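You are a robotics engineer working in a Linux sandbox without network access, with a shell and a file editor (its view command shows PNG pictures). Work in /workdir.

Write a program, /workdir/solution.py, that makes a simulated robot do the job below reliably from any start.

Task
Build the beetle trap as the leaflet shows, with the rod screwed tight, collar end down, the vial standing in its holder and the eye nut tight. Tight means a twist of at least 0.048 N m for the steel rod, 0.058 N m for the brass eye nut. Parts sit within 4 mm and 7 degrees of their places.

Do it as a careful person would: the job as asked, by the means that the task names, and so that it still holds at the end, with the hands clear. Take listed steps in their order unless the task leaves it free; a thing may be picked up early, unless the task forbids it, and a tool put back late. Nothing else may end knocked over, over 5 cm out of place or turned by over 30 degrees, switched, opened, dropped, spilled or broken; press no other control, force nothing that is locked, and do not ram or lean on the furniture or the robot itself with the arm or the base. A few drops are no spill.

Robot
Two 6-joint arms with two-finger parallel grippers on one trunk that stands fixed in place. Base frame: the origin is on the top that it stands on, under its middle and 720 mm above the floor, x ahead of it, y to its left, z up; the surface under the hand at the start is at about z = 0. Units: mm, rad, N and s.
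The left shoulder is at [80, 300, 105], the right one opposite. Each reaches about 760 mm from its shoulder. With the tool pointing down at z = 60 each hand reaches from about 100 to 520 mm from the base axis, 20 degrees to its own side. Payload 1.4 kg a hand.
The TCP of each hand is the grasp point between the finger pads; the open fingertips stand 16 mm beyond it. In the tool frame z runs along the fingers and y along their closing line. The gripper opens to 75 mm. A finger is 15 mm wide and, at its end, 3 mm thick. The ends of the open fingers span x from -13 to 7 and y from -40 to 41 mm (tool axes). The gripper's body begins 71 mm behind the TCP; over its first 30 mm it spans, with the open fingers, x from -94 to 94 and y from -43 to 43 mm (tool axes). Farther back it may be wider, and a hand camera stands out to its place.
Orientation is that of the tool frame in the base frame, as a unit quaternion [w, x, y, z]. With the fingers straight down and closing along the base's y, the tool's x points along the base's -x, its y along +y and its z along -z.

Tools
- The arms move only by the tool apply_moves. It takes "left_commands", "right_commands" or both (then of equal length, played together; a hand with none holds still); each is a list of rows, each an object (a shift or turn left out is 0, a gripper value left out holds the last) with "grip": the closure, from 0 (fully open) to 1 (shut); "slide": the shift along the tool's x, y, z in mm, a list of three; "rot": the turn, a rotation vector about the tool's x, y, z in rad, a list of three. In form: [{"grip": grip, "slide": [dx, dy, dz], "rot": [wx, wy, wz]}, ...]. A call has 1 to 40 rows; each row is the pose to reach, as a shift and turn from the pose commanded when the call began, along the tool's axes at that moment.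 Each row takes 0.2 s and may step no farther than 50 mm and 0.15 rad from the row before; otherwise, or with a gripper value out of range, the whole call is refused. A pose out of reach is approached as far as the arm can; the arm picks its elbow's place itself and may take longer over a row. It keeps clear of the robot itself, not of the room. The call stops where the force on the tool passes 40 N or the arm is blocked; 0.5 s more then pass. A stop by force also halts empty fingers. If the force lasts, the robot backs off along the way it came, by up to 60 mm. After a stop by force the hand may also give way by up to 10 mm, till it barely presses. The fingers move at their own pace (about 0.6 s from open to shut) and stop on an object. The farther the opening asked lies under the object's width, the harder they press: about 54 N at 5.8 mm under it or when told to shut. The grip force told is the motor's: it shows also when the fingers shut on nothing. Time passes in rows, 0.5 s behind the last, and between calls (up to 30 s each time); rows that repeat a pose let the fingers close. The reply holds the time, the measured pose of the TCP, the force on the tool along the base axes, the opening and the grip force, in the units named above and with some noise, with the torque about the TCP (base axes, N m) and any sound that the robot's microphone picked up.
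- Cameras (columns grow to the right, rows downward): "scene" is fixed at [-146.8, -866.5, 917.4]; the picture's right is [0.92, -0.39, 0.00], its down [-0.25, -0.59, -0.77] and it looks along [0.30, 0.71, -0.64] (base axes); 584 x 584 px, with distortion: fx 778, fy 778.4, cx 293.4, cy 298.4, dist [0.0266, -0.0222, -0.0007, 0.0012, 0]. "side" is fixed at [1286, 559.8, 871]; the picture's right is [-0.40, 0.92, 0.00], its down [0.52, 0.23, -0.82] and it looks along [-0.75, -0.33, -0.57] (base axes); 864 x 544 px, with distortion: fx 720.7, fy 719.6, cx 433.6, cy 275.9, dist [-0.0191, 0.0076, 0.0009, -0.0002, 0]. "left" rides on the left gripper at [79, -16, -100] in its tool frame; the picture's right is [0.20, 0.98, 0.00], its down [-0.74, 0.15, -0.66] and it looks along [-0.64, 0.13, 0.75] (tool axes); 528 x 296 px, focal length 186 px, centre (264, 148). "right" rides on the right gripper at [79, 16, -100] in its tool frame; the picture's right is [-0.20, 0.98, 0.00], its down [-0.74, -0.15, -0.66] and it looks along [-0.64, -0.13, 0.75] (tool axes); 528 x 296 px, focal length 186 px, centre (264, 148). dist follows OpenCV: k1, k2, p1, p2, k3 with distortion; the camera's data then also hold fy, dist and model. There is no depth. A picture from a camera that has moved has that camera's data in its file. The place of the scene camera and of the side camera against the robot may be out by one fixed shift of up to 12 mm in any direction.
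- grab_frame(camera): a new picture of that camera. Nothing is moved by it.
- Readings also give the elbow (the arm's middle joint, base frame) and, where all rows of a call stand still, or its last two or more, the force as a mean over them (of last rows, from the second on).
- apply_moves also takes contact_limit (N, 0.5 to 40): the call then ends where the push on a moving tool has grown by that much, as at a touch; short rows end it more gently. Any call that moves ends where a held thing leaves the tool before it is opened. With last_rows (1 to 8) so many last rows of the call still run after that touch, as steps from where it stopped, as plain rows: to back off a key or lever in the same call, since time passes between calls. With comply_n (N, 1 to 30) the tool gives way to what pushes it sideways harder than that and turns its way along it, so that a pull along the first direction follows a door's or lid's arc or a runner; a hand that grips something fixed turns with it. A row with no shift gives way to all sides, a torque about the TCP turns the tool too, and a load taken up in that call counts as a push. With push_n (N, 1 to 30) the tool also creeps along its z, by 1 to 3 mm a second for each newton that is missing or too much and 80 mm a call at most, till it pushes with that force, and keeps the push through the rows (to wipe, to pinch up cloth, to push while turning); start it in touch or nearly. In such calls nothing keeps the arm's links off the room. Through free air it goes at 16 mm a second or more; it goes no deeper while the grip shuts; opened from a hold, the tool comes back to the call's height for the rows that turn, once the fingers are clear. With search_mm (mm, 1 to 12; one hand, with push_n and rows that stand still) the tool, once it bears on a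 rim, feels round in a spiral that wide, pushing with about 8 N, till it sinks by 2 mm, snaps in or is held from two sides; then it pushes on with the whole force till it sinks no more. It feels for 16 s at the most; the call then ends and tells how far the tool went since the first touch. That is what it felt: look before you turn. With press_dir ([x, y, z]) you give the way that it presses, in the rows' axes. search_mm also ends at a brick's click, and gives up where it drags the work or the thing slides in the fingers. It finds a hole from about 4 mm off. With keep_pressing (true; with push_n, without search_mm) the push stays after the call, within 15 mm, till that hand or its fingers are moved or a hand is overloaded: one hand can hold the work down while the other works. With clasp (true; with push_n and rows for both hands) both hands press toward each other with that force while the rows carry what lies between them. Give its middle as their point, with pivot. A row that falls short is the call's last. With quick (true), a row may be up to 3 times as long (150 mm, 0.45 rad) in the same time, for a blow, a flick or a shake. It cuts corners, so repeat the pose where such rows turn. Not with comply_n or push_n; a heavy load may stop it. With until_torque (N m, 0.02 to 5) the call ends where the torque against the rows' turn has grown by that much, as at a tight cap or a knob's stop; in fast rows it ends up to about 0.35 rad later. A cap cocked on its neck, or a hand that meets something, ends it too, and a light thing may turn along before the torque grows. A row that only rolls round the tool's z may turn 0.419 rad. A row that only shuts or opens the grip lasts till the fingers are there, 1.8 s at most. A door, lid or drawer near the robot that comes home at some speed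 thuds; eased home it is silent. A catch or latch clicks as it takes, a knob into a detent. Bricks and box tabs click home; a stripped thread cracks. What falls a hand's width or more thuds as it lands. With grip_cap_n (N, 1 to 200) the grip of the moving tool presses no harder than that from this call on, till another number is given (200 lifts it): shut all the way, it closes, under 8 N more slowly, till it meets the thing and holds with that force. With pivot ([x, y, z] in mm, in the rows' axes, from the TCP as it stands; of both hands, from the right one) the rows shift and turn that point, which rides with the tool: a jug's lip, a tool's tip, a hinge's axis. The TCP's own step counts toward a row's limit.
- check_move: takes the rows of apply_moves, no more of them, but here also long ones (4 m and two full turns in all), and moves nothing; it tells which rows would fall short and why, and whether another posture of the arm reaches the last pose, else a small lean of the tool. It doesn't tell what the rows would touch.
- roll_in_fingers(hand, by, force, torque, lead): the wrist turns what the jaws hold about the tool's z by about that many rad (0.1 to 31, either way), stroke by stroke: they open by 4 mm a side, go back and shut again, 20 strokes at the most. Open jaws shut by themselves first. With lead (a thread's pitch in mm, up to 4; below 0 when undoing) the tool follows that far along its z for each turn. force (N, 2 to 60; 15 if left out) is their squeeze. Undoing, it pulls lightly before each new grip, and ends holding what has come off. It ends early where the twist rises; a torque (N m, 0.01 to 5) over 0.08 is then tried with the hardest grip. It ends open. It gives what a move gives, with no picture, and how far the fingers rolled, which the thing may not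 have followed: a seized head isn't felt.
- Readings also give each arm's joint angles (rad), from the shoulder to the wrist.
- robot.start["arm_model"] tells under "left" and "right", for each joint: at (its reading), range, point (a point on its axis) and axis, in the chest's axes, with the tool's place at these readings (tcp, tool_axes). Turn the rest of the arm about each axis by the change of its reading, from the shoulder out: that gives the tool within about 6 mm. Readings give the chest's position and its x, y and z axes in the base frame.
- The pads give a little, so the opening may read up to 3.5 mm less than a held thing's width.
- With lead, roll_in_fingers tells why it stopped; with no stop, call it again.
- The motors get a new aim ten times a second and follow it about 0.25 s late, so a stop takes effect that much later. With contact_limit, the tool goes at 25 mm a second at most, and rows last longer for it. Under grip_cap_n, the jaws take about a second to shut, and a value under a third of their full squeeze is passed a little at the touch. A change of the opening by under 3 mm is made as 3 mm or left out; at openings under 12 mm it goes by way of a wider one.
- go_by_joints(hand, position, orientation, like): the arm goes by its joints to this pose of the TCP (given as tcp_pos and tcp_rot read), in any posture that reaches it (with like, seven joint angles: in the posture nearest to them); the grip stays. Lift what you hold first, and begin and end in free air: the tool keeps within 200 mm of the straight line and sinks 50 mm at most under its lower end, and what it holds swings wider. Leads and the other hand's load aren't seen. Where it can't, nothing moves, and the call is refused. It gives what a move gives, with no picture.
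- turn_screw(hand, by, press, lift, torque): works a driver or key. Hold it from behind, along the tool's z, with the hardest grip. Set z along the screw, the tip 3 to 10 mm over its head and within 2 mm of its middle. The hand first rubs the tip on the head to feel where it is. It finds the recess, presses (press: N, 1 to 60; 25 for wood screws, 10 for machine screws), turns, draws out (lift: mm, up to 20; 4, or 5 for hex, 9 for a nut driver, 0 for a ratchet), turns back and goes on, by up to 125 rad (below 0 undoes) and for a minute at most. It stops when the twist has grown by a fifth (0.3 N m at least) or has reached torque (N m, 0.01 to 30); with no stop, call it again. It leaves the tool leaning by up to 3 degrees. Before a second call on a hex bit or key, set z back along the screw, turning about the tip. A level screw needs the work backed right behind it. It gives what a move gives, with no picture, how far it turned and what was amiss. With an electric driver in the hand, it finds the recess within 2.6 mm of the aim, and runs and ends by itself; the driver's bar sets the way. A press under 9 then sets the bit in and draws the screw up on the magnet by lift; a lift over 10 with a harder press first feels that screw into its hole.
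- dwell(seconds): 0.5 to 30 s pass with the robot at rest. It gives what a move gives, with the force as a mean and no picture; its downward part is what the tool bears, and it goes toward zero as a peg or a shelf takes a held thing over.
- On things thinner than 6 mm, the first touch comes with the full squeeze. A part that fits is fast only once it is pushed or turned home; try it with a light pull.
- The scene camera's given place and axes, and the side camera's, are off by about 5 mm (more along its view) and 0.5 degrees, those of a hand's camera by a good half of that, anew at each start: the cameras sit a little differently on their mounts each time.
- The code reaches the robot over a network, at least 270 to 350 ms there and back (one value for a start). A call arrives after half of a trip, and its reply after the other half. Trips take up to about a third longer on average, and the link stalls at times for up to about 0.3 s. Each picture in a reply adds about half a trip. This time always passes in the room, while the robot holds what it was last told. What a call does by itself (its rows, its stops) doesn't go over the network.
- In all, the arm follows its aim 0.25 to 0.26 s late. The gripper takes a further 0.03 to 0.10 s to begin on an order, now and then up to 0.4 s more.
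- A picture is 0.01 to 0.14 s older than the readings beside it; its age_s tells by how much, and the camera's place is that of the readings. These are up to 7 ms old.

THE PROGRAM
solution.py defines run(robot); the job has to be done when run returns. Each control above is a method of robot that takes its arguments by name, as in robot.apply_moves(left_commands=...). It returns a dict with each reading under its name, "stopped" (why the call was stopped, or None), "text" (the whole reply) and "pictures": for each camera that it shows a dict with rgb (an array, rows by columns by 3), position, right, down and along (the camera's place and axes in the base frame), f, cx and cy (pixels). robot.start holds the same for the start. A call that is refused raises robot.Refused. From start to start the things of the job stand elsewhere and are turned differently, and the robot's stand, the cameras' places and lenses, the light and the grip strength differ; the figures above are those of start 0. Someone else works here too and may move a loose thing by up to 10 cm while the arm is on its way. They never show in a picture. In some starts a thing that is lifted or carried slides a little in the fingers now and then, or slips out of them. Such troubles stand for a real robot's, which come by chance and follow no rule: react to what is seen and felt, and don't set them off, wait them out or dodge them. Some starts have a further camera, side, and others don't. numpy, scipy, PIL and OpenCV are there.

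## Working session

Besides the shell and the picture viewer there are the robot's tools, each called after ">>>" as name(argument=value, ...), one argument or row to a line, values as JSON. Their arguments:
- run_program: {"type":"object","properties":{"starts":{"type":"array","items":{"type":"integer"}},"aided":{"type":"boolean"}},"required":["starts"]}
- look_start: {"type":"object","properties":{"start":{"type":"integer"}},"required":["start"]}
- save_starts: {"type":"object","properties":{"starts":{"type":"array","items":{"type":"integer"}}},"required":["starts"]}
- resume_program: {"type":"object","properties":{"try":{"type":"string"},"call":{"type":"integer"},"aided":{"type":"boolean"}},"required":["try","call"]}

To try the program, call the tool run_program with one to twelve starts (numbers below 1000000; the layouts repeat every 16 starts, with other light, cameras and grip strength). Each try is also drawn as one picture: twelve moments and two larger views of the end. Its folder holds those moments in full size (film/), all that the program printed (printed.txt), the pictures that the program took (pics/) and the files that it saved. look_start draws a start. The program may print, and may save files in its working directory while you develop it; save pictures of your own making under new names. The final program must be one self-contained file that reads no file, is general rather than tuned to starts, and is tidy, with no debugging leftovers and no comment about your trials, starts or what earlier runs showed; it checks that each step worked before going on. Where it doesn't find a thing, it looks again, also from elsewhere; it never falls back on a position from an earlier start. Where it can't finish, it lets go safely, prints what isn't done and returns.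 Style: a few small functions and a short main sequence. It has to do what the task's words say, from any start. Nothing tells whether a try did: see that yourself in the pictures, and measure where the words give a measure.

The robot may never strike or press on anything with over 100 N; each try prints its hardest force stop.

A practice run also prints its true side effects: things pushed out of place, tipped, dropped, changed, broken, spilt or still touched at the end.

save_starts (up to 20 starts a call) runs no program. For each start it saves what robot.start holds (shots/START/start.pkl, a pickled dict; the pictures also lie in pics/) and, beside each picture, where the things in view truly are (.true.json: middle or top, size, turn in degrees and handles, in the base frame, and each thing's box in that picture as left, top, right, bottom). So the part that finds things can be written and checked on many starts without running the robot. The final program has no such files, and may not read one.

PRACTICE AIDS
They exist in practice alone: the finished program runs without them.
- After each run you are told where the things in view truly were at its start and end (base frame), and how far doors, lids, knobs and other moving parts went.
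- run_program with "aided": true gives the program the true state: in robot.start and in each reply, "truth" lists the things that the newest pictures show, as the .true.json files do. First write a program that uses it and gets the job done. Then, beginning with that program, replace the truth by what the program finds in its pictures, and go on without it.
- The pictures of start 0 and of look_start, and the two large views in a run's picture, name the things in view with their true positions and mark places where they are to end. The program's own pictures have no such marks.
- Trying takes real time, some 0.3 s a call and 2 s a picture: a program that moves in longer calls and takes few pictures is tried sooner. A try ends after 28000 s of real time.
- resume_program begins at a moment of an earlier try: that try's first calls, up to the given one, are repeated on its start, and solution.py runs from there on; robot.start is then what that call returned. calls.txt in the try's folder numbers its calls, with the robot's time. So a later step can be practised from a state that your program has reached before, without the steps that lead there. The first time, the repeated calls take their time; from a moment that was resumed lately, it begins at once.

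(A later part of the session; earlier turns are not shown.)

```bash
cd /workdir; cat src/10_geom.py src/20_arm.py src/30_view.py
```

```text
"""Builds the beetle trap: rod, strainer, spacers and funnels, holder, vial, roof and eye nut.

The hand cameras first calibrate the arms and map the table. Every part is then found by fitting
its outline to the pictures. One hand carries a part while the other watches from the side.
Poses are 4 x 4 matrices in the base frame; lengths are in mm and angles in rad.
"""
import itertools
from copy import copy
from functools import cached_property

import cv2
import numpy as np
from numpy.linalg import inv, norm
from scipy import ndimage, sparse
from scipy.spatial.distance import cdist
from scipy.spatial.transform import Rotation

# ---------------------------------------------------------------- geometry

X, Y, Z = np.eye(3)
ORIGIN = np.zeros(3)
FLAT = np.array([1.0, 1.0, 0.0])
DEG = np.pi / 180


class Trouble(Exception):
    """A step did not work."""


def unit(v):
    return v / (norm(v, axis=-1, keepdims=True) + 1e-12)


def turn(vector):
    return cv2.Rodrigues(np.asarray(vector, float))[0]


def turn_of(matrix):
    return Rotation.from_matrix(matrix[:3, :3]).as_rotvec()


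def frame(place=ORIGIN, axes=np.eye(3)):
    pose = np.eye(4)
    pose[:3, :3], pose[:3, 3] = axes[:3, :3], place
    return pose


def at(pose, points=ORIGIN):
    """Points given in a pose's frame, in the frame that the pose is given in."""
    return np.asarray(points, float) @ pose[:3, :3].T + pose[:3, 3]


def shifted(pose, shift):
    return frame(at(pose) + shift, pose)


def swung(pose, vector, pivot):
    """The pose turned about a point."""
    return frame(pivot, turn(vector)) @ shifted(pose, -pivot)


def gap(pose, target):
    """The shift and the turn that lead from a pose to a target."""
    return np.r_[at(target) - at(pose), turn_of(target[:3, :3] @ pose[:3, :3].T)]


def nudged(pose, change):
    return frame(at(pose) + change[:3], turn(change[3:]) @ pose[:3, :3])


def leverage(pivot, pose):
    """How a pose shifts and turns with a small shift and turn of a pivot that carries it."""
    matrix = np.eye(6)
    matrix[:3, 3:] = np.cross(np.eye(3), at(pose) - at(pivot)).T
    return matrix


def line(start, end, step=30.0, angle=0.12):
    change = gap(start, end)
    count = int(max(norm(change[:3]) / step, norm(change[3:]) / angle)) + 1
    return [nudged(start, change * (k + 1) / count) for k in range(count)]


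def bearing(vector):
    return np.arctan2(vector[1], vector[0])


def heading(angle):
    return np.array([np.cos(angle), np.sin(angle), 0.0])


def wrapped(angle):
    return (angle + np.pi) % (2 * np.pi) - np.pi


def lean(axis, onto=Z):
    """The shortest turn that takes one unit vector to another."""
    normal = np.cross(axis, onto)
    return unit(normal) * np.arctan2(norm(normal), axis @ onto)


def aim(yaw, pitch, roll=0.0):
    """Tool axes: straight down, rolled, then pitched forward in the direction yaw."""
    return turn(Z * yaw) @ turn(Y * (np.pi - pitch)) @ turn(Z * roll)


# ---------------------------------------------------------------- arms

JOINT_AXES = np.array([Z, Y, Y, Y, Z, X])
LINKS = np.array([[20.2, 0, 105.1], [0, 0, 264], [244.9, 0, 59.8], [73.8, 0, 0], [0, 0, 0],
                  [166.4, 0, -44.1]])
LOWEST = np.array([-2.55, -1.5, -1.1, -1.52, -1.51, -2.03])
HIGHEST = np.array([2.55, 2.03, 1.46, 1.52, 1.51, 2.03])
SAG = np.array([0, 0.45, 0, 0.85, 1.5, 0]) * DEG / 300
BACKLASH = np.array([0.11, 0, 0, 0, 0.05, 0.04]) * DEG
STIFFNESS = np.array([80, 80, 80, 10, 10, 10]) * 1000
FULL_OPENING = 75.0


def chain(base, joints):
    """The tool's pose, the joints' places and the Jacobian of an arm."""
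    place, axes, places, directions = base[:3, 3], base[:3, :3], [], []
    for axis, link, angle in zip(JOINT_AXES, LINKS, joints):
        places.append(place)
        directions.append(axes @ axis)
        axes = axes @ turn(axis * angle)
        place = place + axes @ link
    jacobian = np.hstack([np.cross(directions, place - places), directions]).T
    return frame(place, axes[:, ::-1] * [-1, 1, 1]), np.array(places), jacobian


def posture(base, pose):
    """The joint angles that put the tool at a pose. Too far a pose overstretches the elbow."""
    pose = inv(base) @ pose
    flange = pose[:3, 2::-1] * [1, 1, -1]
    wrist = at(pose) - flange @ LINKS[5]
    facing = turn(-bearing(wrist) * Z)
    flange = facing @ flange
    pitch = np.arctan2(-flange[2, 0], flange[0, 0])
    span = facing @ wrist - LINKS[0] - turn(pitch * Y) @ LINKS[3]
    span, upper, fore = (way[2] + 1j * way[0] for way in (span, LINKS[1], LINKS[2]))
    cosine = (abs(span) ** 2 - abs(upper) ** 2 - abs(fore) ** 2) / abs(2 * upper * fore)
    elbow = np.arccos(np.clip(cosine, -1, 1)) - np.angle(fore)
    shoulder = np.angle(span / (upper + fore * np.exp(1j * elbow)))
    return np.array([bearing(wrist), shoulder, elbow, pitch - shoulder - elbow,
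                     np.arcsin(flange[1, 0]), np.arctan2(-flange[1, 2], flange[1, 1])])


class Arm:
    """One arm. Its poses and joints are true ones; told, sent and motors are the robot's own."""

    def __init__(self, robot, name, table=None):
        self.robot, self.name, self.table = robot, name, table
        self.side = 1 if name == "left" else -1
        self.foot = np.array([60.0, 300.0 * self.side, 0.0])
        self.motors, self.slack, self.lead = np.zeros((3, 6))
        self.load = self.hold = self.other = None
        self.read(robot.start)
        self.home, self.sent, self.in_step = self.motors, self.told, False
        self.correct(np.zeros(6), np.zeros(6), np.zeros(6))

    def correct(self, offsets, mount_error, base_error):
        lens = [[0.2031 * self.side, 0.9792, 0], [-0.7386, 0.153 * self.side, -0.6565],
                [-0.6428, 0.1336 * self.side, 0.7543]]
        lens = Rotation.from_matrix(np.transpose(lens)).as_matrix()
        self.mount = nudged(frame([78.5, -16.5 * self.side, -100.1], lens), mount_error)
        self.offsets = offsets
        anchor = frame(at(chain(frame(self.foot), self.home)[0]), turn(-0.8 * DEG * Y))
        reach = at(chain(frame(), self.home + self.bend(self.home))[0])
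        self.base = nudged(anchor, base_error) @ frame(-reach)

    def bend(self, motors):
        """How far the joints stand from their motors, by offset and by the hand's weight."""
        pose, places, jacobian = chain(frame(), motors)
        levers = np.cross(jacobian[3:].T, at(pose, [-44, 0, -100]) - places)[:, 2]
        return self.offsets - SAG * levers

    def read(self, reply):
        self.reply = reply
        a = reply[self.name + "_joint angles"]
        motors = np.array([-self.side * a[0], a[1], a[3] - np.pi / 2, a[4],
                           self.side * (a[5] - np.pi / 2), -self.side * a[6]])
        pose, _, jacobian = chain(frame(self.foot), motors)
        self.told = frame(reply[self.name + "_tcp_pos"], pose)
        motors += np.linalg.pinv(jacobian[:3]) @ (at(self.told) - at(pose))
        self.slack = np.clip(self.slack + self.motors - motors, -BACKLASH, BACKLASH)
        self.motors = motors
        self.opening = reply[self.name + "_opening"]
        self.force = np.array(reply[self.name + "_contact_force"])

    @property
    def joints(self):
        return self.motors + self.bend(self.motors) + self.slack

    @property
    def pose(self):
        return chain(self.base, self.joints)[0]

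    @property
    def wanted(self):
        """The true joint angles that the last command stands for."""
        motors = posture(frame(self.foot), self.sent)
        return motors + self.bend(motors) - self.lead

    @property
    def goal(self):
        return chain(self.base, self.wanted)[0]

    def solve(self, pose, margin=0.0):
        """The true joint angles for a pose, or None where it is out of reach."""
        joints = posture(self.base, pose)
        return joints if self.leeway(joints) > margin else None

    def leeway(self, joints):
        return np.minimum(joints - self.offsets - LOWEST, HIGHEST + self.offsets - joints).min()

    def heed(self, reply):
        """Takes in a reply. Tells whether the call ran to its end."""
        for arm in (self, self.other):
            arm.read(reply)
            if reply["stopped"] or any(arm.name + " hand out of reach" in key for key in reply):
                arm.sent, arm.in_step = arm.told, False
        for arm in (self, self.other):
            if arm.load and arm.opening < 3:
                part, arm.load = arm.load, None
                part.pose = self.table.rested(part.shape, arm.pose @ arm.hold)
                raise Trouble(f"the {part.shape.name} slipped out of the fingers")
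        return self.sent is not self.told

    def rows(self, postures):
        """The robot's rows for a list of true joint angles, and the pose that they end at."""
        poses = [chain(frame(self.foot), q + self.lead - self.bend(q - self.offsets))[0]
                 for q in postures]
        steps = [inv(self.sent) @ pose for pose in poses]
        return [{"slide": at(s).tolist(), "rot": turn_of(s).tolist()} for s in steps], poses[-1]

    def allows(self, postures):
        reply = self.robot.check_move(**{self.name + "_commands": self.rows(postures)[0]})
        return "short" not in reply["text"]

    def play(self, postures, opening=None, **options):
        """Runs through a list of true joint angles, one a row. Tells whether it got to the end."""
        for first in range(0, len(postures), 40):
            rows, last = self.rows(postures[first:first + 40])
            if opening is not None:
                rows[0]["grip"] = float(np.clip(1 - opening / FULL_OPENING, 0, 1))
            reply = self.robot.apply_moves(**{self.name + "_commands": rows}, **options)
            self.sent = last
            if not self.heed(reply):
                return False
        return True

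    def follow(self, poses, push=0.0, **options):
        """Runs through poses, with the soft joints strained so as to push down by so many N."""
        postures = [self.solve(pose, -0.012) for pose in poses]
        if any(joints is None for joints in postures):
            raise Trouble(f"the {self.name} arm can't reach {at(poses[-1]).round()}")
        return self.play([q - push * chain(self.base, q)[2][2] / STIFFNESS for q in postures],
                         **options)

    def move(self, pose, step=30.0, angle=0.12, **options):
        return self.follow(line(self.goal, pose, step, angle), **options)

    def settle(self, pose, point=ORIGIN, within=1.0, tries=6):
        """Leads the joints till a point of the hand has truly come to its place in a pose."""
        if not self.move(pose, 12, 0.06):
            raise Trouble(f"the {self.name} arm was stopped near {at(pose).round()}")
        for n in range(tries):
            if norm((at(self.pose, point) - at(pose, point)) * [1, 1, 0.5]) < within:
                break
            self.lead += np.clip(self.wanted - self.joints, -0.05, 0.05) * max(0.8 - 0.15 * n, 0.4)
            self.follow([pose])
        note('settled', n, at(self.pose, point) - at(pose, point), gap(self.pose, pose)[3:] / DEG, self.lead * 1000)  #D

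    def grip(self, opening, force=200):
        row = {"grip": float(np.clip(1 - opening / FULL_OPENING, 0, 1))}
        self.heed(self.robot.apply_moves(**{self.name + "_commands": [row]}, grip_cap_n=force))

    def glide(self, start, end, pace=1.0):
        """Postures on the straight way through joint space, a row apart."""
        count = 1
        while True:
            postures = np.linspace(start, end, count + 1)
            poses = [chain(self.base, q)[0] for q in postures]
            steps = np.array([gap(a, b) for a, b in zip(poses, poses[1:])])
            excess = max(norm(steps[:, :3], axis=1).max() / 44,
                         norm(steps[:, 3:], axis=1).max() / 0.138) / pace
            if excess <= 1:
                return [*postures[1:-1], end + (start - end) / count / 3, end]
            count = int(count * excess) + 1

    def get_in_step(self):
        """After a stop the robot's own command is unknown; an absolute move sets it anew."""
        if not self.in_step:
            x, y, z, w = Rotation.from_matrix(self.sent[:3, :3]).as_quat().tolist()
            try:
                self.heed(self.robot.go_by_joints(hand=self.name, orientation=[w, x, y, z],
                                                  position=at(self.sent).tolist()))
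                self.in_step = True
            except self.robot.Refused:
                pass

    def look(self):
        picture = self.robot.grab_frame(camera=self.name)["pictures"][self.name]
        return View(picture, self)
# ---------------------------------------------------------------- pictures

WIDTH, HEIGHT = 528, 296
TINTS = np.array([[1, 0, -1], [-1, 2, -1], [1 / 3, 1 / 3, 1 / 3]], "f4")
COLOURS = {  # the ranges of warmth, greenness and lightness
    "red": ([1.0, -2.0, 3.0], [2.6, -0.7, 5.2]), "green": ([-0.3, 0.6, 3.3], [0.6, 1.5, 5.3]),
    "yellow": ([1.1, 0.75, 3.6], [2.8, 1.9, 5.3]), "brass": ([1.0, 0.35, 3.2], [1.9, 0.75, 4.8]),
    "black": ([-0.2, -0.2, 2.4], [0.6, 0.1, 4.2]), "white": ([-0.2, -0.1, 5.15], [0.35, 0.1, 5.7]),
    "grey": ([0.15, -0.1, 4.4], [0.6, 0.1, 5.2]), "pale": ([0, -0.2, 3.2], [0.5, 0.1, 5.5]),
    "brown": ([1.0, -0.3, 3.0], [1.9, 0.1, 4.0]), "bright": ([-0.2, -0.1, 5.5], [0.3, 0.1, 5.7])}


class View:
    """A picture of a hand camera, with the pose that it was taken from."""

    def __init__(self, picture, arm):
        self.rgb, self.arm, self.side = picture["rgb"], arm, arm.side
        self.focal = picture["f"]
        self.centre = np.array([picture["cx"], picture["cy"]]) - 0.5
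        self.joints, self.opening = arm.joints, arm.opening
        self.tool = arm.pose
        self.pose = self.tool @ arm.mount

    def shift(self, way):
        self.tool, self.pose = shifted(self.tool, way), shifted(self.pose, way)

    def pixels(self, points):
        local = (points - at(self.pose)) @ self.pose[:3, :3]
        return local[..., :2] / np.maximum(local[..., 2:], 1) * self.focal + self.centre

    def slopes(self, points):
        """How the pixels of points change with their places."""
        local = (points - at(self.pose)) @ self.pose[:3, :3]
        depth = np.maximum(local[:, 2, None, None], 1)
        axes = self.pose[:3, :3].T
        return (axes[:2] - local[:, :2, None] / depth * axes[2]) * self.focal / depth

    def rays(self, pixels):
        return unit((pixels - self.centre) / self.focal @ self.pose[:3, :2].T + self.pose[:3, 2])

    def on_level(self, pixels, height):
        rays = self.rays(pixels)
        return at(self.pose) + rays * (height - self.pose[2, 3]) / np.minimum(rays[..., 2:], -0.01)

    def sample(self, pixels):
        return cv2.remap(self.tones, pixels.astype("f4"), None, cv2.INTER_CUBIC,
                         borderMode=cv2.BORDER_REPLICATE)

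    def shows(self, pixels):
        return pick_pixels(self.clear, pixels)

    def likeness(self, colour, pixels):
        """How well pixels have a colour, from 0 to 1."""
        tints = pick_pixels(self.tints, pixels)
        excess = (tints - np.clip(tints, *np.float32(COLOURS[colour]))) / np.float32([0.15, 0.1, 0.2])
        return np.exp(-(excess ** 2).sum(-1))

    @cached_property
    def tints(self):
        return np.log(cv2.GaussianBlur(self.rgb.astype("f4"), (0, 0), 0.7) + 8) @ TINTS.T

    @cached_property
    def tones(self):
        return 16 * np.sqrt(self.rgb.astype("f4") + 10)

    @cached_property
    def grain(self):
        """The edges' directions, as complex numbers of twice their angle."""
        smooth = cv2.GaussianBlur(self.tones, (0, 0), 0.6)
        doubled = ((cv2.Sobel(smooth, -1, 1, 0) + 1j * cv2.Sobel(smooth, -1, 0, 1)) ** 2).sum(2)
        return (doubled / (abs(doubled) + 3100) * self.clear).astype("c8")

    @cached_property
    def clear(self):
        """Where the picture is not covered by the camera's own hand."""
        mask = np.pad(np.ones((HEIGHT - 6, WIDTH - 6), "u1"), 3)
        finger = np.array([[5, 0, 16.5], [5, 2, 16.5], [-6, 0, 15], [-6, 2, 15],
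                           [6.2, 0, -15], [6.2, 7, -15], [-30, 0, -15], [-30, 3, -15],
                           [7, 0, -48], [7, 21, -48], [-54, 0, -48], [-54, 3, -48],
                           [8, 0, -72], [8, 28, -72], [-70, 0, -72], [-70, 20, -72]])
        finger = finger + Y * self.opening / 2
        solids = [finger[k:k + 8] * [1, sign, 1] for k in (0, 4, 8) for sign in (1, -1)]
        solids.append(np.array(list(itertools.product((-94, 10), (-50, 50), (-62, -100)))))
        for solid in solids:
            corners = self.pixels(at(self.tool, solid)).round().astype("i4")
            cv2.fillConvexPoly(mask, cv2.convexHull(corners), 0)
        return cv2.erode(mask, np.ones((5, 5), "u1")) > 0

    def edges(self, points, tangents, blur):
        """For points of an outline: the way to the nearest edge, its weight and its slope."""
        pixels, slopes = self.pixels(points), self.slopes(points)
        along = unit(np.einsum("nij,nj->ni", slopes, tangents))[:, None]
        across = along[..., ::-1] * [-1, 1]
        ways = np.arange(-int(5 * blur + 4), int(5 * blur + 5)) / 2
        probes = pixels[:, None] + across * ways[:, None]
        tones = sum(self.sample(probes + k * along) for k in (-1, 0, 1)) / 3
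        rise = norm(tones[:, 2:] - tones[:, :-2], axis=2)
        ways, before, peak, after = ways[2:-2], rise[:, :-2], rise[:, 1:-1], rise[:, 2:]
        merit = ((peak >= before) * (peak > after) * peak ** 2 / (peak ** 2 + 15 ** 2)
                 * np.exp(-0.5 * (ways / blur) ** 2))
        best = np.arange(len(merit)), merit.argmax(1)
        fine = (before - after)[best] / np.minimum((before - 2 * peak + after)[best], -1e-6)
        return ways[best[1]] + np.clip(fine, -1, 1) / 4, merit[best], (across @ slopes)[:, 0]


def pick_pixels(image, pixels):
    index = pixels.round().astype(int)
    return image[index[..., 1].clip(0, HEIGHT - 1), index[..., 0].clip(0, WIDTH - 1)]
```

```bash
cd /workdir; cat src/35_calib.py src/40_shape.py
```

```text
# ---------------------------------------------------------------- calibration


def landmarks(view):
    """SIFT marks of a picture, found in a projection that keeps small shapes: rays and looks."""
    size, scale = np.array([280, 185]), 520
    plane = (np.mgrid[:2 * size[0], :2 * size[1]].T - size) / scale
    pixels = (2 * plane / (1 - (plane ** 2).sum(2, keepdims=True)) * view.focal + view.centre)
    grey = cv2.createCLAHE(2.0, (6, 4)).apply(cv2.cvtColor(view.rgb, cv2.COLOR_RGB2GRAY))
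    grey = cv2.remap(grey, pixels.astype("f4"), None, cv2.INTER_CUBIC,
                     borderMode=cv2.BORDER_REPLICATE)
    mask = cv2.erode(view.shows(pixels).astype("u1"), np.ones((7, 7), "u1"))
    sift = cv2.SIFT_create(contrastThreshold=0.015, enable_precise_upscale=True)
    marks, looks = sift.detectAndCompute(grey, mask)
    small = np.array([mark.size < 10 for mark in marks])
    plane, looks = (np.array([mark.pt for mark in marks])[small] - size) / scale, looks[small]
    return unit(np.c_[2 * plane, 1 - (plane ** 2).sum(1)]), unit(np.sqrt(looks))


def pair_landmarks(views):
    """Marks seen twice: the two pictures, the two rays and the number of the first mark."""
    marks, pairs = [landmarks(view) for view in views], []
    for i, j in itertools.combinations(range(len(views)), 2):
        way = at(views[j].pose) - at(views[i].pose)
        if not 25 < norm(way) < 400 or views[i].pose[:, 2] @ views[j].pose[:, 2] < 0.1:
            continue
        unlike = 1 - marks[i][1] @ marks[j][1].T
        nearest, two = unlike.argmin(1), np.partition(unlike, 1, axis=1)
        a = np.flatnonzero((two[:, 0] < 0.64 * two[:, 1]) & (two[:, 0] == unlike.min(0)[nearest]))
        b = nearest[a]
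        normals = [np.cross(unit(way), marks[k][0][n] @ views[k].pose[:3, :3].T)
                   for k, n in ((i, a), (j, b))]
        fair = (norm(np.cross(*normals), axis=1) < 0.1 * norm(np.hstack(normals), axis=1))
        if fair.sum() >= 8:
            for m, n in zip(a[fair], b[fair]):
                pairs.append((i, j, marks[i][0][m], marks[j][0][n], m * len(views) + i))
                pairs.append((j, i, marks[j][0][n], marks[i][0][m], n * len(views) + j))
    first, second, rays, seen, numbers = map(np.array, zip(*pairs))
    return first, second, rays, seen, np.unique(numbers, return_inverse=True)[1]


def spread(blocks, columns, width):
    """A sparse matrix with each row's block of values at its block of columns."""
    size = blocks.shape[-1]
    index = np.broadcast_to(columns[:, None] * size + np.arange(size), blocks.shape)
    return sparse.csr_matrix((blocks.ravel(), index.ravel(), np.arange(0, blocks.size + 1, size)),
                             shape=(blocks.size // size, width * size))


def landmark_equations(views, pairs, nearness, blur):
    """Normal equations for the cameras' poses. Updates the marks' inverse distances in place."""
    first, second, rays, seen, mark = pairs
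    poses = np.array([view.pose for view in views])
    rays = np.einsum("nij,nj->ni", poses[first, :3, :3], rays)
    seen = np.einsum("nij,nj->ni", poses[second, :3, :3], seen)
    way = poses[first, :3, 3] - poses[second, :3, 3]
    across = unit(np.cross(seen, way))
    for _ in range(3):
        near = nearness[mark, None]
        sight = rays + near * way
        axes = np.stack([across, np.cross(across, seen)]) / norm(sight, axis=1)[:, None] / blur
        trust = 1 / np.sqrt(2 + 2 * ((axes * sight).sum(2) ** 2).sum(0))
        axes *= trust[:, None]
        errors = (axes * sight).sum(2).ravel()
        by_mark = spread((axes * way).sum(2)[..., None], mark, len(nearness))
        slack = sparse.diags(1 / ((by_mark.T @ by_mark).diagonal() + 1e4))
        change = slack @ (by_mark.T @ errors)
        nearness[:] = np.clip(nearness - change, -0.001, 0.015)
    by_pose = (spread(np.dstack([axes * near, np.cross(rays, axes)]), first, len(views))
               - spread(np.dstack([axes * near, np.cross(sight, axes)]), second, len(views)))
    mixed = by_pose.T @ by_mark
    sure = (np.bincount(mark, trust > 0.5)[mark] >= 2) & (near[:, 0] > 0.001)
    return ((by_pose.T @ by_pose - mixed @ slack @ mixed.T).toarray(),
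            mixed @ change - by_pose.T @ errors,
            poses[first[sure], :3, 3] + rays[sure] / near[sure])


def calibrate(arms, views):
    """Finds the joints' offsets, the cameras' mounts and the arms' bases. Returns room points."""
    pairs = pair_landmarks(views)
    nearness = np.full(pairs[-1].max() + 1, 0.002)
    doubt = np.r_[np.tile(np.repeat([0.012, 0.04, 2.5, 0.004, 2, 0.005], 3), 2),
                  np.full(6 * len(views), 0.0012)]
    state = np.zeros(len(doubt))
    for blur in (8, 6, 4, 3, 2, 2, 1.5, 1, 1, 0.7, 0.7, 0.5, 0.5, 0.5):
        matrix, vector = np.diag(doubt ** -2), -state / doubt ** 2
        slopes = np.zeros((len(views), 6, len(state)))
        for n, view in enumerate(views):
            arm, k = view.arm, 18 * arms.index(view.arm)
            home, _, home_jacobian = chain(arm.base, arm.home + arm.offsets)
            jacobian = leverage(view.tool, view.pose) @ chain(arm.base, view.joints + arm.offsets)[2]
            slopes[n, :, k:k + 6] = slopes[n, :, 36 + 6 * n:42 + 6 * n] = jacobian
            slopes[n, :3, k:k + 6] -= home_jacobian[:3]
            slopes[n, :, k + 6:k + 12] = np.kron(np.eye(2), view.tool[:3, :3])
            slopes[n, :, k + 12:k + 18] = leverage(home, view.pose)
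        slopes = slopes.reshape(-1, len(state))
        square, pull, points = landmark_equations(views, pairs, nearness, blur / views[0].focal)
        state = state + np.linalg.solve(matrix + slopes.T @ square @ slopes,
                                        vector + slopes.T @ pull)
        for arm, errors in zip(arms, state[:36].reshape(2, 3, 6)):
            arm.correct(*errors)
        for view, play in zip(views, state[36:].reshape(-1, 6)):
            view.tool = chain(view.arm.base, view.joints + view.arm.offsets + play)[0]
            view.pose = view.tool @ view.arm.mount
    calibrate.state=state  #D
    return points
# ---------------------------------------------------------------- shapes and their fit


def strokes(lines, step):
    """Points and tangents along straight lines."""
    for start, end in lines:
        points = np.linspace(start, end, int(norm(end - start) / step) + 3)[1:-1]
        yield points, 0 * points + end - start


def circle(radius, height, step):
    angles = np.linspace(0, 2 * np.pi, max(8, int(2 * np.pi * radius / step)), False)
    spokes = np.column_stack([np.cos(angles), np.sin(angles), 0 * angles])
    return radius * spokes + height * Z, spokes[:, [1, 0, 2]] * [-1, 1, 0]


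class Lathe:
    """A solid of revolution, given by its profile of (radius, height)."""

    def __init__(self, profile, pose=frame()):
        self.pose = pose
        self.sides = np.c_[profile, np.roll(profile, -1, 0)].astype(float)

    def entry(self, eye, ways):
        """At which share of each way from the eye the solid is first met."""
        r0, z0, r1, z1 = self.sides.T[..., None]
        share = (z0 - eye[2]) / ways[:, 2]
        radius = np.hypot(eye[0] + share * ways[:, 0], eye[1] + share * ways[:, 1])
        shares = [np.where((z0 == z1) & ((radius - r0) * (radius - r1) <= 0), share, 0)]
        taper = (r1 - r0) / (z1 - z0)
        m, n = r0 + taper * (eye[2] - z0), taper * ways[:, 2]
        a, b = (ways[:, :2] ** 2).sum(1) - n * n, ways[:, :2] @ eye[:2] - m * n
        root = np.sqrt(b * b - a * (eye[:2] @ eye[:2] - m * m))
        for share in ((-b - root) / a, (-b + root) / a):
            z = eye[2] + share * ways[:, 2]
            shares.append(np.where((z - z0) * (z - z1) <= 0, share, 0))
        shares = np.concatenate(shares)
        return np.where(shares > 0, shares, np.inf).min(0)

    def lines(self, eye, step):
        for r0, z0, r1, z1 in self.sides[self.sides[:, 0] > 0]:
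            yield circle(r0, z0, step)
            if z1 > z0:
                cosine = (r0 + (r1 - r0) / (z1 - z0) * (eye[2] - z0)) / (norm(eye[:2]) + 1e-6)
                spokes = [heading(bearing(eye) + sign * np.arccos(cosine))
                          for sign in (-1, 1) if abs(cosine) < 1]
                yield from strokes([(r0 * s + z0 * Z, r1 * s + z1 * Z) for s in spokes], step)


class Torus(Lathe):
    def __init__(self, radius, wire, pose):
        super().__init__(np.add(polygon(wire - 0.1, 6), (radius, 0)), pose)
        self.radius, self.wire = radius, wire

    def lines(self, eye, step):
        points, tangents = circle(self.radius, 0, step)
        sideways = self.wire * unit(np.cross(tangents, points - eye))
        return (points + sideways, tangents), (points - sideways, tangents)


class Prism:
    """An upright convex prism, given by its corners in counter-clockwise order."""

    def __init__(self, corners, low, high, pose=frame()):
        self.pose = pose
        foot, top = (np.c_[corners, np.full(len(corners), float(z))] for z in (low, high))
        self.normals = np.r_[np.cross(np.roll(foot, -1, 0) - foot, Z), [-Z, Z]]
        self.limits = np.r_[(self.normals[:-2] * foot).sum(1), -low, high]
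        self.edges = [*zip(foot, top), *zip(foot, np.roll(foot, 1, 0)),
                      *zip(top, np.roll(top, 1, 0))]

    def entry(self, eye, ways):
        speeds = ways @ self.normals.T
        shares = (self.limits - self.normals @ eye) / speeds
        first = np.where(speeds < 0, shares, 0).max(1)
        last = np.where(speeds > 0, shares, np.inf).min(1)
        return np.where((0 < first) & (first < last), first, np.inf)

    def lines(self, _, step):
        return strokes(self.edges, step)


class Shape:
    """A kind of thing, made of solids."""

    def __init__(self, name, colours, *solids):
        self.name, self.colours, self.solids = name, colours.split(), solids
        self.middle, self.extent = ORIGIN, np.inf
        self.skin = self.lines(X * 1000, 4)[0]
        self.height = self.skin[:, 2].max()
        self.middle = ((self.skin.max(0) + self.skin.min(0)) / 2).round(1)
        some = np.unique(self.skin // 9, axis=0, return_index=True)[1]
        self.balls = np.c_[self.skin[some], 0 * some]

    def lines(self, eye, step):
        """Points and tangents of all rims and of the silhouettes for an eye."""
        pieces = [(at(solid.pose, points), tangents @ solid.pose[:3, :3].T) for solid in self.solids
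                  for points, tangents in solid.lines(at(inv(solid.pose), eye), step)]
        points, tangents = (np.concatenate(column) for column in zip(*pieces))
        near = norm(points - self.middle, axis=1) < self.extent
        return points[near], tangents[near]

    def around(self, point, extent):
        """The same thing, of whose outline only the stretch near a point counts."""
        detail = copy(self)
        detail.middle, detail.extent = point, extent
        return detail

    def joined(self, other, pose):
        solids = [copy(solid) for solid in other.solids]
        for solid in solids:
            solid.pose = pose @ solid.pose
        return Shape("trap", "", *self.solids, *solids)

    def entry(self, eye, points):
        with np.errstate(all="ignore"):
            return np.min([solid.entry(at(inv(solid.pose), eye), (points - eye) @ solid.pose[:3, :3])
                           for solid in self.solids], axis=0)

    def hides(self, eye, points):
        return (1 - self.entry(eye, points)) * norm(points - eye, axis=1) > 0.05


def sketch(shape, pose, view, others=(), spacing=2):
    """The outline that a picture should show of a thing among others."""
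    eye = at(inv(pose), at(view.pose))
    points, tangents = shape.lines(eye, spacing * norm(eye - shape.middle) / view.focal)
    front = ~shape.hides(eye, points)
    points, tangents = at(pose, points[front]), tangents[front] @ pose[:3, :3].T
    seen = view.shows(view.pixels(points))
    for other, place in others:
        seen &= ~other.hides(at(inv(place), at(view.pose)), at(inv(place), points))
    return points[seen], tangents[seen]


def coloured(shape, pose, views, others=()):
    """The share of a thing's visible face that has its colour."""
    marks = [np.zeros(5)]
    for view in views:
        eye, pixels = at(view.pose), view.pixels(at(pose, shape.skin))
        pixels = np.dstack(np.meshgrid(*np.linspace(pixels.min(0), pixels.max(0), 22).T))
        pixels = pixels[view.shows(pixels)]
        depths = np.array([thing.entry(at(inv(place), eye), at(inv(place), eye + view.rays(pixels)))
                           for thing, place in [(shape, pose), *others]])
        pixels = pixels[np.isfinite(depths[0]) & (depths.argmin(0) == 0)]
        marks.append(np.max([view.likeness(colour, pixels) for colour in shape.colours], 0))
    return np.concatenate(marks).mean()


def fit(shape, pose, views, doubt, others=(), blurs=(3, 2, 1.5, 1, 0.7, 0.7)):
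    """Draws a pose onto the pictures' edges. Doubt is its freedom in shift and turn.

    Each camera may slip a little, too. Returns the pose and how well its outline meets the edges.
    """
    centre = frame(shape.middle)
    belief = pose @ centre
    slips = np.zeros((len(views), 3))
    stiffness = np.r_[doubt, np.full(slips.size, 0.7)] ** -2
    for blur in blurs:
        matrix = np.diag(stiffness)
        vector = stiffness * np.r_[gap(pose @ centre, belief), -slips.ravel()]
        weights = [np.zeros(3)]
        for n, view in enumerate(views):
            points, tangents = sketch(shape, pose, view, others)
            if len(points):
                way, weight, slope = view.edges(points + slips[n], tangents, blur)
                rows = np.c_[slope, np.cross(points - at(pose @ centre), slope),
                             np.kron(np.eye(len(views))[n], slope)]
                weighted = rows.T * weight / blur ** 2 / (1 + len(points) / 100)
                matrix += weighted @ rows
                vector += weighted @ way
                weights.append(weight)
        change = np.linalg.solve(matrix, vector)
        pose = nudged(pose @ centre, change[:6]) @ inv(centre)
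        slips += change[6:].reshape(-1, 3)
    return pose, np.concatenate(weights).mean()


def sweep(shape, pose, views, shifts, others=()):
    """Tries a pose at many shifts. Returns the best and how well its outline meets the edges."""
    total, count = np.zeros(len(shifts)), 10
    for view in views:
        points, tangents = sketch(shape, pose, view, others, 3)
        some = slice(None, None, 1 + len(points) // 150)
        along = unit(np.einsum("nij,nj->ni", view.slopes(points[some]), tangents[some]))
        grain = pick_pixels(view.grain, view.pixels(points[some] + shifts[:, None]))
        total += (grain @ (along[:, 1] + 1j * along[:, 0]) ** 2).real
        count += len(along)
    return shifted(pose, shifts[total.argmax()]), total.max() / count


def spot(view, shape, pose, others, reach=6):
    """Where one picture shows a thing whose place is known to within some millimetres."""
    sight = unit(at(pose, shape.middle) - at(view.pose))
    across = unit(np.cross(sight, Z))
    shifts = lattice((across, reach, 0.6), (np.cross(across, sight), reach, 0.6))
    pose = sweep(shape, pose, [view], shifts, others)[0]
    return fit(shape, pose, [view], [1.5, 1.5, 1.5, 0.004, 0.004, 0.01], others, (2, 1.5, 1, 0.7, 0.7))


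def lattice(*spans):
    """Shifts on a grid; each span is a direction, a reach to both sides and a step."""
    ways = np.meshgrid(*[np.arange(-(reach // step), reach // step + 1) * step
                         for _, reach, step in spans])
    return sum(way.reshape(-1, 1) * span[0] for way, span in zip(ways, spans))


def tube(outer, inner, low, high, pose=frame()):
    return Lathe([(outer, low), (outer, high), (inner, high), (inner, low)], pose)


def block(near, far, half, low, high, pose=frame()):
    return Prism([(near, -half), (far, -half), (far, half), (near, half)], low, high, pose)


def polygon(radius, count):
    return [radius * heading(2 * np.pi * k / count)[:2] for k in range(count)]


BORE = 4.0
SOCKET = frame([27, 0, 3.5])
CUP = Shape("cup", "pale", Lathe([(50, 0), (50, 5), (50, 50), (47.6, 50), (47.6, 8),
                                   (9, 8), (9, 20), (4.1, 20), (4.1, 0)]))
ROD = Shape("rod", "pale", tube(3.5, 0, 0, 248), Prism(polygon(9.1, 6), 10, 16))
ROD_ENDS = Shape("rod's ends", "pale", tube(3.5, 0, 0, 22), tube(3.5, 0, 228, 248), ROD.solids[1])
FINGER = Shape("finger", "black", Prism([(7, -72), (5, 16.5), (-6, 15), (-88, -50), (-88, -72)],
                                        -2, 2, frame(ORIGIN, turn(X * np.pi / 2))))
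STRAINER = Shape("strainer", "green",
                 Lathe([(33.5, 0), (33.5, 2.8), (8.7, 3.7), (8.7, 15), (BORE, 15), (BORE, 0)]))
SPACER = Shape("spacer", "black", tube(10, BORE, 0, 16))
FUNNEL = Shape("funnel", "red", Lathe([(23, 0), (45, 32), (43, 32), (21, 0)]), tube(8, BORE, 0, 32))
HOLDER = Shape("holder", "yellow", tube(8, BORE, 0, 38),
               Lathe([(0, 0), (13, 0), (13, 15), (9.4, 15), (9.4, 3.5), (0, 3.5)], frame(27 * X)))
VIAL = Shape("vial", "white bright brown",
             Lathe([(0, 0), (8, 0), (8, 23), (7.4, 23), (7.4, 31), (0, 31)]))
ROOF = Shape("roof", "white bright",
             Lathe([(62, 2.5), (11.7, 9), (11.7, 22), (BORE, 22), (BORE, 0)]))
NUT = Shape("eye nut", "brass", Torus(11.3, 2.2, frame(29.5 * Z, turn(X * np.pi / 2))),
            Lathe([(0, 10), (3.6, 10), (3.6, 0), (12, 0), (12, 14.5), (7.6, 18.7), (0, 18.7)]))
RAIL = Shape("rail", "grey", block(149, 155, 120, 8, 30))
BOARD = Shape("board", "grey", block(-155, 155, 120, 0, 8), *RAIL.solids)
LEAFLET = Shape("leaflet", "white", block(0, 3, 210, 0, 304, frame(ORIGIN, turn(Y * 30 * DEG))))
```

```bash
cd /workdir; cat src/50_room.py src/60_find.py
```

```text
# ---------------------------------------------------------------- keeping clear


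def beads(*strings):
    """Rows of balls (x, y, z, radius); each string is its first ball, its last and their count."""
    return np.concatenate([a + np.outer(np.arange(count) / max(count - 1, 1), np.subtract(b, a))
                           for a, b, count in strings])


FINGER_BALLS = beads(([2, 1.5, 13, 3], [2, 2.5, -4, 4], 4), ([-4, 1.5, 12, 3], [-14, 2, 0, 4], 3),
                     ([0, 3, -12, 6], [-6, 10, -54, 14], 5), ([-19, 3, -8, 6], [-78, 8, -52, 12], 7),
                     ([-8, 15, -66, 15], [-50, 15, -66, 15], 3))
HAND_BALLS = beads(*[([-12, y, -84, 21], [-76, y, -84, 21], 4) for y in (-24, 0, 24)],
                   ([-50, 0, -108, 38], [-44, 0, -166, 36], 3),
                   ([-10, 0, -124, 11], [62, 16, -112, 11], 6), ([85, 17, -107, 19], [0] * 4, 1))
TRUNK_BALLS = beads(([0, 0, 0, 55], [0, 0, 40, 55], 3), ([0, 0, 80, 25], [0, 0, 600, 25], 20),
                    *[([60, y, 0, 60], [60, y, 130, 60], 5) for y in (300, -300)],
                    *[([x, y - 92, z, 20], [x, y + 92, z, 20], 9)
                      for x in (25, 55, 85) for y in (300, -300) for z in (5, 25)])
SWEEP = np.array([400, 400, 350, 250, 170, 110])
RAISED = np.array([-0.35, -0.1, 1.2, 0, 0])
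DICE = np.random.default_rng(0)


def carried(pose, balls):
    return np.c_[at(pose, balls[:, :3]), balls[:, 3]]


def hand_balls(side, opening):
    finger = FINGER_BALLS + [0, opening / 2, 0, 0]
    return np.r_[finger, finger * [1, -1, 1, 1], HAND_BALLS * [1, -side, 1, 1]]


def arm_balls(arm, joints, opening):
    pose, places, jacobian = chain(arm.base, joints)
    shoulder, elbow, wrist, hand = places[1:5]
    forearm = turn(jacobian[3:, 3] * 0.24) @ (wrist - elbow)
    links = [(hand + 68 * jacobian[3:, 4], hand, 40, 2), (wrist, wrist - forearm, 42, 8),
             (elbow, shoulder, 46, 8)]
    load = carried(pose @ arm.hold, arm.load.shape.balls) if arm.load else np.zeros((0, 4))
    return np.r_[load, carried(pose, hand_balls(arm.side, opening)),
                 beads(*[([*a, radius], [*b, radius], count) for a, b, radius, count in links])]


def apart(balls, others):
    """For each ball, the gap to the nearest of the others."""
    return (cdist(balls[:, :3], others[:, :3]) - others[:, 3]).min(1) - balls[:, 3]


def short(value, need):
    """By how much values fall short of what is needed, summed."""
    return np.maximum(need - np.asarray(value), 0).sum()


def cheapest(costs, values, spread, trials=700):
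    """Random search. Costs yields its terms one by one, so that bad trials end early."""
    least, start = np.inf, np.array(values, float)
    for scale in np.geomspace(2, 0.03, trials):
        change = DICE.normal(size=len(start)) * spread
        trial = start + change if scale > 0.6 else values + change * scale
        for total in itertools.accumulate(costs(*trial)):
            if total >= least:
                break
        else:
            least, values = total, trial
    return values, least


class Part:
    def __init__(self, shape, pose):
        self.shape, self.pose = shape, pose

    @property
    def balls(self):
        return carried(self.pose, self.shape.balls)

    @property
    def middle(self):
        return at(self.pose, self.shape.middle)


class Room:
    """What one arm has to keep clear of, as things stand."""

    def __init__(self, arm, ignored=(), opening=None):
        self.arm, self.table, other = arm, arm.table, arm.other
        self.opening = arm.opening if opening is None else opening
        parts = [part.balls for part in self.table.parts
                 if part not in (arm.load, other.load, *ignored)]
        self.balls = np.concatenate([self.table.fixtures, *parts,
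                                     arm_balls(other, other.joints, other.opening)])

    def gaps(self, balls):
        low, high = balls[:, :3].min(0) - 130, balls[:, :3].max(0) + 130
        near = ((self.balls[:, :3] > low) & (self.balls[:, :3] < high)).all(1)
        near[0] = True
        return np.minimum(apart(balls, self.balls[near]),
                          balls[:, 2] - balls[:, 3] - self.table.ground(balls))

    def clearance(self, joints):
        balls = arm_balls(self.arm, joints, self.opening)
        return min(self.gaps(balls[:-5]).min(), apart(balls[:-18], balls[-8:]).min() + 15)

    def passable(self, start, end, margin):
        ends = [self.clearance(joints) - 1.5 for joints in (start, end)]
        length = norm((end - start) * SWEEP)
        shares = DICE.permutation(np.linspace(0, 1, int(length / 14) + 3)[1:-1])
        return all(self.clearance(start + share * (end - start)) > min(
            margin, ends[0] + share * length / 8, ends[1] + (1 - share) * length / 8)
            for share in shares)

    def route(self, start, end, margin):
        """The corners of a free way through joint space, or None."""
        anchors = np.array([start, end, [start[0], *RAISED], [end[0], *RAISED]])
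        trials = np.r_[anchors[2:], anchors[DICE.integers(0, 4, 160)]
                       + DICE.normal(size=(160, 6)) * DICE.uniform(10, 90, (160, 1)) / SWEEP]
        nodes = np.array([start, end] + [joints for joints in trials if self.arm.leeway(joints) > 0
                                         and self.clearance(joints) > margin + 5])
        lengths = cdist(nodes * SWEEP, nodes * SWEEP) + 40
        for _ in range(300):
            before = sparse.csgraph.dijkstra(lengths, indices=1, return_predecessors=True)[1]
            if before[0] < 0:
                break
            path = [0]
            while path[-1] != 1:
                path.append(before[path[-1]])
            for a, b in zip(path, path[1:]):
                if not self.passable(nodes[a], nodes[b], margin):
                    lengths[a, b] = lengths[b, a] = 0
                    break
            else:
                return nodes[path]
        return None


def travel(arm, pose, ignored=(), pace=1.0):
    """Takes a hand to a pose through free air."""
    room, end = Room(arm, ignored), arm.solve(pose)
    if end is None:
        raise Trouble(f"the {arm.name} arm can't reach {at(pose).round()}")
    for margin in (24, 16, 10, 10):
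        arm.get_in_step()
        corners = [arm.wanted, end]
        if not room.passable(*corners, margin):
            corners = room.route(*corners, margin)
            note('route', margin, None if corners is None else len(corners))  #D
        if corners is not None and arm.play(
                [joints for leg in zip(corners, corners[1:]) for joints in arm.glide(*leg, pace)]):
            return
    raise Trouble(f"the {arm.name} arm finds no way to {at(pose).round()}")


def vantage(arm, target, side, rise, distance, size, opening=None):
    """A pose whose camera sees a ball round the target, from about that side, rise and distance."""
    room, ahead = Room(arm, opening=opening), bearing(target - arm.foot)
    own = hand_balls(arm.side, room.opening)[:-1]

    def pose_of(a, b, far, *angles):
        axes = aim(*angles)
        eye = target + far * (np.sin(b) * Z - np.cos(b) * heading(ahead + a))
        return frame(eye - axes @ at(arm.mount), axes)

    def costs(a, b, far, *angles):
        yield ((a - side) / 0.25) ** 2 + ((b - rise) / 0.15) ** 2 + (far / distance - 1) ** 2 * 10
        pose = pose_of(a, b, far, *angles)
        x, y, z = at(inv(pose @ arm.mount), target)
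        yield short([0.8 * z - 0.6 * abs(x), 0.6 * z - 0.8 * abs(y)], size + 5) + abs(x) / 200
        joints = posture(arm.base, pose)
        yield 300 * short(arm.leeway(joints), 0.05) + norm(joints - arm.wanted) / 3
        sight = beads(([*at(arm.mount), 0], [*at(inv(pose), target), size], 9))[2:]
        yield short(apart(sight, own).min(), 0) / 2
        yield short(apart(carried(pose, sight[:-2] * [1, 1, 1, 0.3]), room.balls).min(), 0) / 2
        yield 2 * short(room.clearance(joints), 22)

    values, cost = cheapest(costs, [side, rise, distance, ahead + side, np.pi / 2 - 0.7 - rise, 0],
                            [0.2, 0.12, distance / 5, 0.5, 0.4, 0.6], 1500)
    note('vantage', round(cost, 1), values / [DEG, DEG, 1, DEG, DEG, DEG], room.clearance(posture(arm.base, pose_of(*values))))  #D
    return pose_of(*values) if cost < 15 else None


def park(arm):
    joints = np.r_[0, RAISED]
    if norm(arm.wanted - joints) > 0.05:
        travel(arm, chain(arm.base, joints)[0])


def glimpses(arm, target, distance, size, *angles):
    """Pictures of a place from some sides and rises, as far as the arm can get them."""
    views = []
    for side, rise in angles:
        pose = vantage(arm, target, side, rise, distance, size)
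        if pose is not None:
            travel(arm, pose)
            views.append(arm.look())
    return views
# ---------------------------------------------------------------- finding things

CELL = 3
CELLS = np.pad(np.dstack(np.mgrid[0:690:CELL, -750:750:CELL]), [(0, 0), (0, 0), (0, 1)]) * 1.0
PATCHES = {  # the radius of the patch of a thing's colour, and the heights that it may be at
    BOARD: (110, 8), CUP: (45, 40), FUNNEL: (40, 32), STRAINER: (32, 4), HOLDER: (18, 11),
    SPACER: (9, 11), VIAL: (7, 9, 28), ROOF: (56, 6), NUT: (13, 12)}
LIKELY, SURE = 0.6, 0.72
LYING = {SPACER: [(90, 0)], VIAL: [(90, 0)], NUT: [(107, 0), (92, 60), (92, 120)]}


class Table:
    """The two arms, and what is known of the things on the table."""

    def __init__(self, robot):
        self.arms = left, right = Arm(robot, "left", self), Arm(robot, "right", self)
        left.other, right.other = right, left
        self.boards, self.parts, self.fixtures = [], [], TRUNK_BALLS
        self.trap, self.seats = None, {}

    def arms_by(self, place, reach=0):
        """The arms, beginning with the one that stands about so far from a place."""
        return sorted(self.arms, key=lambda arm: abs(norm((place - arm.foot) * FLAT) - reach))

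    @property
    def builder(self):
        """The arm that the trap stands best for."""
        return self.arms_by(at(self.trap.pose), 370)[0]

    def ground(self, points):
        """The height of the table or board under points."""
        height = np.zeros(points.shape[:-1])
        for board in self.boards:
            height[(abs(at(inv(board), points[..., :3])[..., :2]) < [156, 121]).all(-1)] = 8
        return height

    def vacant(self, place):
        """Tells whether no known thing stands at a place."""
        taken = [[*part.middle, part.shape.skin[:, 1].max() - 5] for part in self.parts]
        taken = np.array([*taken, *self.fixtures[self.fixtures[:, 2] < 40]])
        return (norm(taken[:, :2] - place[:2], axis=1) - taken[:, 3]).min() > 3

    def rested(self, shape, pose):
        skin = at(pose, shape.skin)
        return shifted(pose, (self.ground(skin) - skin[:, 2]).max() * Z)

    def sights(self, but=None):
        """What may stand in the way of a look."""
        return ([(part.shape, part.pose) for part in self.parts if part is not but]
                + [(RAIL, board) for board in self.boards])


def patches(table, shape, views):
    """The places where the pictures agree on a patch of a thing's colour, the clearest first."""
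    radius, *heights = PATCHES[shape]
    ground, contrasts = table.ground(CELLS)[..., None], []
    for colour, height in itertools.product(shape.colours, heights):
        points = CELLS + (ground + height) * Z
        votes, voters = np.zeros((2, *CELLS.shape[:2]))
        for view in views:
            pixels = view.pixels(points)
            weight = view.shows(pixels) * (1.2 - norm(points - at(view.pose), axis=2) / 500)
            seen = weight > 0
            votes[seen] += weight[seen] ** 2 * view.likeness(colour, pixels[seen])
            voters[seen] += weight[seen] ** 2
        near, wide = (cv2.GaussianBlur(votes / (voters + 0.1), (0, 0), k * radius / CELL)
                      for k in (0.5, 1.3))
        contrasts.append(near - wide)
    contrast = np.max(contrasts, 0)
    peaks = (contrast == ndimage.maximum_filter(contrast, 2 * radius // CELL + 1)) & (contrast > 0.08)
    return sorted(zip(contrast[peaks], CELLS[peaks]), key=lambda patch: -patch[0])


def attitudes(table, shape, place):
    """The ways in which a thing may rest at a place."""
    round_it = circle(shape.skin[:, 0].max(), 0, 3)[0]
    uphill = (table.ground(place + round_it) - 4) @ round_it
    tilts = [unit(np.cross(uphill, Z)) * k * DEG for k in (0, 8, 16)[:3 if norm(uphill) > 1 else 1]]
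    spins = range(0, 360, 30 if shape in (HOLDER, NUT) else 360)
    return ([turn(tilt) @ turn(Z * spin * DEG) for tilt in tilts for spin in spins]
            + [turn(Z * yaw * DEG) @ turn(X * tilt * DEG) @ turn(Z * spin * DEG)
               for tilt, spin in LYING.get(shape, ()) for yaw in range(0, 360, 24)])


def views_of(point, views, count):
    """The pictures that show a point best."""
    def size(view):
        shown = view.shows(view.pixels(point + lattice((X, 12, 12), (Y, 12, 12)))).mean()
        return shown ** 2 / norm(point - at(view.pose))
    return [view for view in sorted(views, key=size)[-count:] if size(view) > 0.001]


def merit(pair):
    return pair[1]


def best(pairs):
    return max(pairs, key=merit)


def right_way(table, pose):
    """A spacer's ends are alike: its top is the one that points up, or away from the nearer arm."""
    outward = unit(at(pose) - table.arms_by(at(pose))[0].foot) + Z
    flipped = swung(pose, pose[:3, 0] * np.pi, at(pose, SPACER.middle))
    return pose if pose[:3, 2] @ outward > 0 else flipped


def examine(table, shape, place, views, others):
    """The pose of a thing near a place that suits the pictures best, and how well it does."""
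    views = views_of(place + shape.middle[2] * Z, views, 4)
    reach = min(PATCHES[shape][0] + 9, 30)
    shifts, trials = lattice((X, reach, 1.5), (Y, reach, 1.5)), []
    for axes in attitudes(table, shape, place):
        pose = table.rested(shape, frame(place - axes @ shape.middle, axes))
        trials += [sweep(shape, shifted(pose, rise * Z), views, shifts) for rise in (-1.2, 1.2)]
    shifts, fits = lattice((X, 6, 1.2), (Y, 6, 1.2), (Z, 8, 1.6)), []
    for pose, _ in sorted(trials, key=merit)[-6:]:
        pose = sweep(shape, pose, views, shifts, others)[0]
        pose, score = fit(shape, pose, views, [3, 3, 2, 0.1, 0.1, 0.2], others)
        fits.append((pose, score + min(coloured(shape, pose, views, others), 0.6) / 2))
        examine.last = getattr(examine, 'last', {}); examine.last[fits[-1][1]] = np.array([score, coloured(shape, pose, views, others)])  #D
    pose, score = best(fits)
    return right_way(table, pose) if shape is SPACER else pose, score


def find(table, shape, views, count=1):
    """The likeliest poses of things of a kind that aren't known yet."""
    found = []
    for _, place in patches(table, shape, views):
        if table.vacant(place):
            pose, score = examine(table, shape, place, views, table.sights())
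            middle = at(pose, shape.middle)
            if table.vacant(middle) and all(norm(middle - at(p, shape.middle)) > 18 for p, _ in found):
                note('  cand', shape.name, place[:2], len(found), examine.last[score], 'off', off(shape, pose))  #D
                found.append((pose, score))
        if len(found) > count + 5 or sum(score > SURE for _, score in found) == count:
            break
    return [pose for pose, score in sorted(found, key=merit)[:-count - 1:-1] if score > LIKELY]


def trace(shape, pose, views, reach):
    """Fits a wide thing that stands level near a pose."""
    views = sorted(views, key=lambda view: norm(at(view.pose) - at(pose, shape.middle)))[:12]
    pose = sweep(shape, pose, views, lattice((X, reach, 3), (Y, reach, 3)))[0]
    return fit(shape, pose, views, [3, 3, 0.3, 0.002, 0.002, 0.03])


def map_furniture(table, views):
    """Enters the two boards and the leaflet that stands between their far ends."""
    for _, place in patches(table, BOARD, views):
        if len(table.boards) < 2 and not table.ground(place):
            board, score = trace(BOARD, frame(place), views, 120)
            note('board', at(board), turn_of(board) / DEG, score)  #D
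            if score > 0.45:
                table.boards.append(board)
    if len(table.boards) < 2:
        raise Trouble("the boards are not to be seen")
    between = np.mean([at(board, 155 * X) for board in table.boards], 0)
    leaflet = trace(LEAFLET, frame(between), views, 60)[0] @ LEAFLET.solids[0].pose
    note('leaflet', at(leaflet))  #D
    sheet = beads(*[([12, -194, z, 14], [12, 194, z, 14], 20) for z in range(10, 300, 22)],
                  *[([1, y, 0, 2], [1, y, 304, 2], 30) for y in (-208, 208)])
    rails = [carried(board, beads(([152, -118, 25, 6], [152, 118, 25, 6], 30)))
             for board in table.boards]
    edge = between[1] - 690
    bound = beads(*[([0, edge, z, 50], [600, edge, z, 50], 13) for z in range(50, 500, 50)])
    table.fixtures = np.concatenate([table.fixtures, carried(leaflet, sheet), bound, *rails])


def find_rod(views, near, reach, yaws):
    """The lying rod: first its line, then where its ends are and which has the collar."""
    views, trials = views_of(near, views, 8), []
    for yaw in yaws:
        pose = frame(near * FLAT + 15 * Z, aim(yaw, 90 * DEG)) @ frame(-ROD.middle)
        shifts = lattice((pose[:3, 2], reach, 50), (pose[:3, 1], reach, 1.2), (Z, 12, 3))
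        trials.append(sweep(ROD, pose, views, shifts))
    pose, score = fit(ROD, best(trials)[0], views, [2, 2, 2, 0.03, 0.03, 0.03])
    shifts = lattice((pose[:3, 2], reach + 20, 1))
    pose = best(sweep(ROD_ENDS, swung(pose, Z * flip, at(pose, ROD.middle))
                      @ frame(ORIGIN, turn(Z * spin * DEG)), views, shifts)
                for flip in (0, np.pi) for spin in (0, 15, 30, 45))[0]
    pose, ends = fit(ROD_ENDS, pose, views, np.r_[1.5, 1.5, 1, 0.005 + 0.2 * pose[:3, 2] ** 2])
    return pose, score + ends
```

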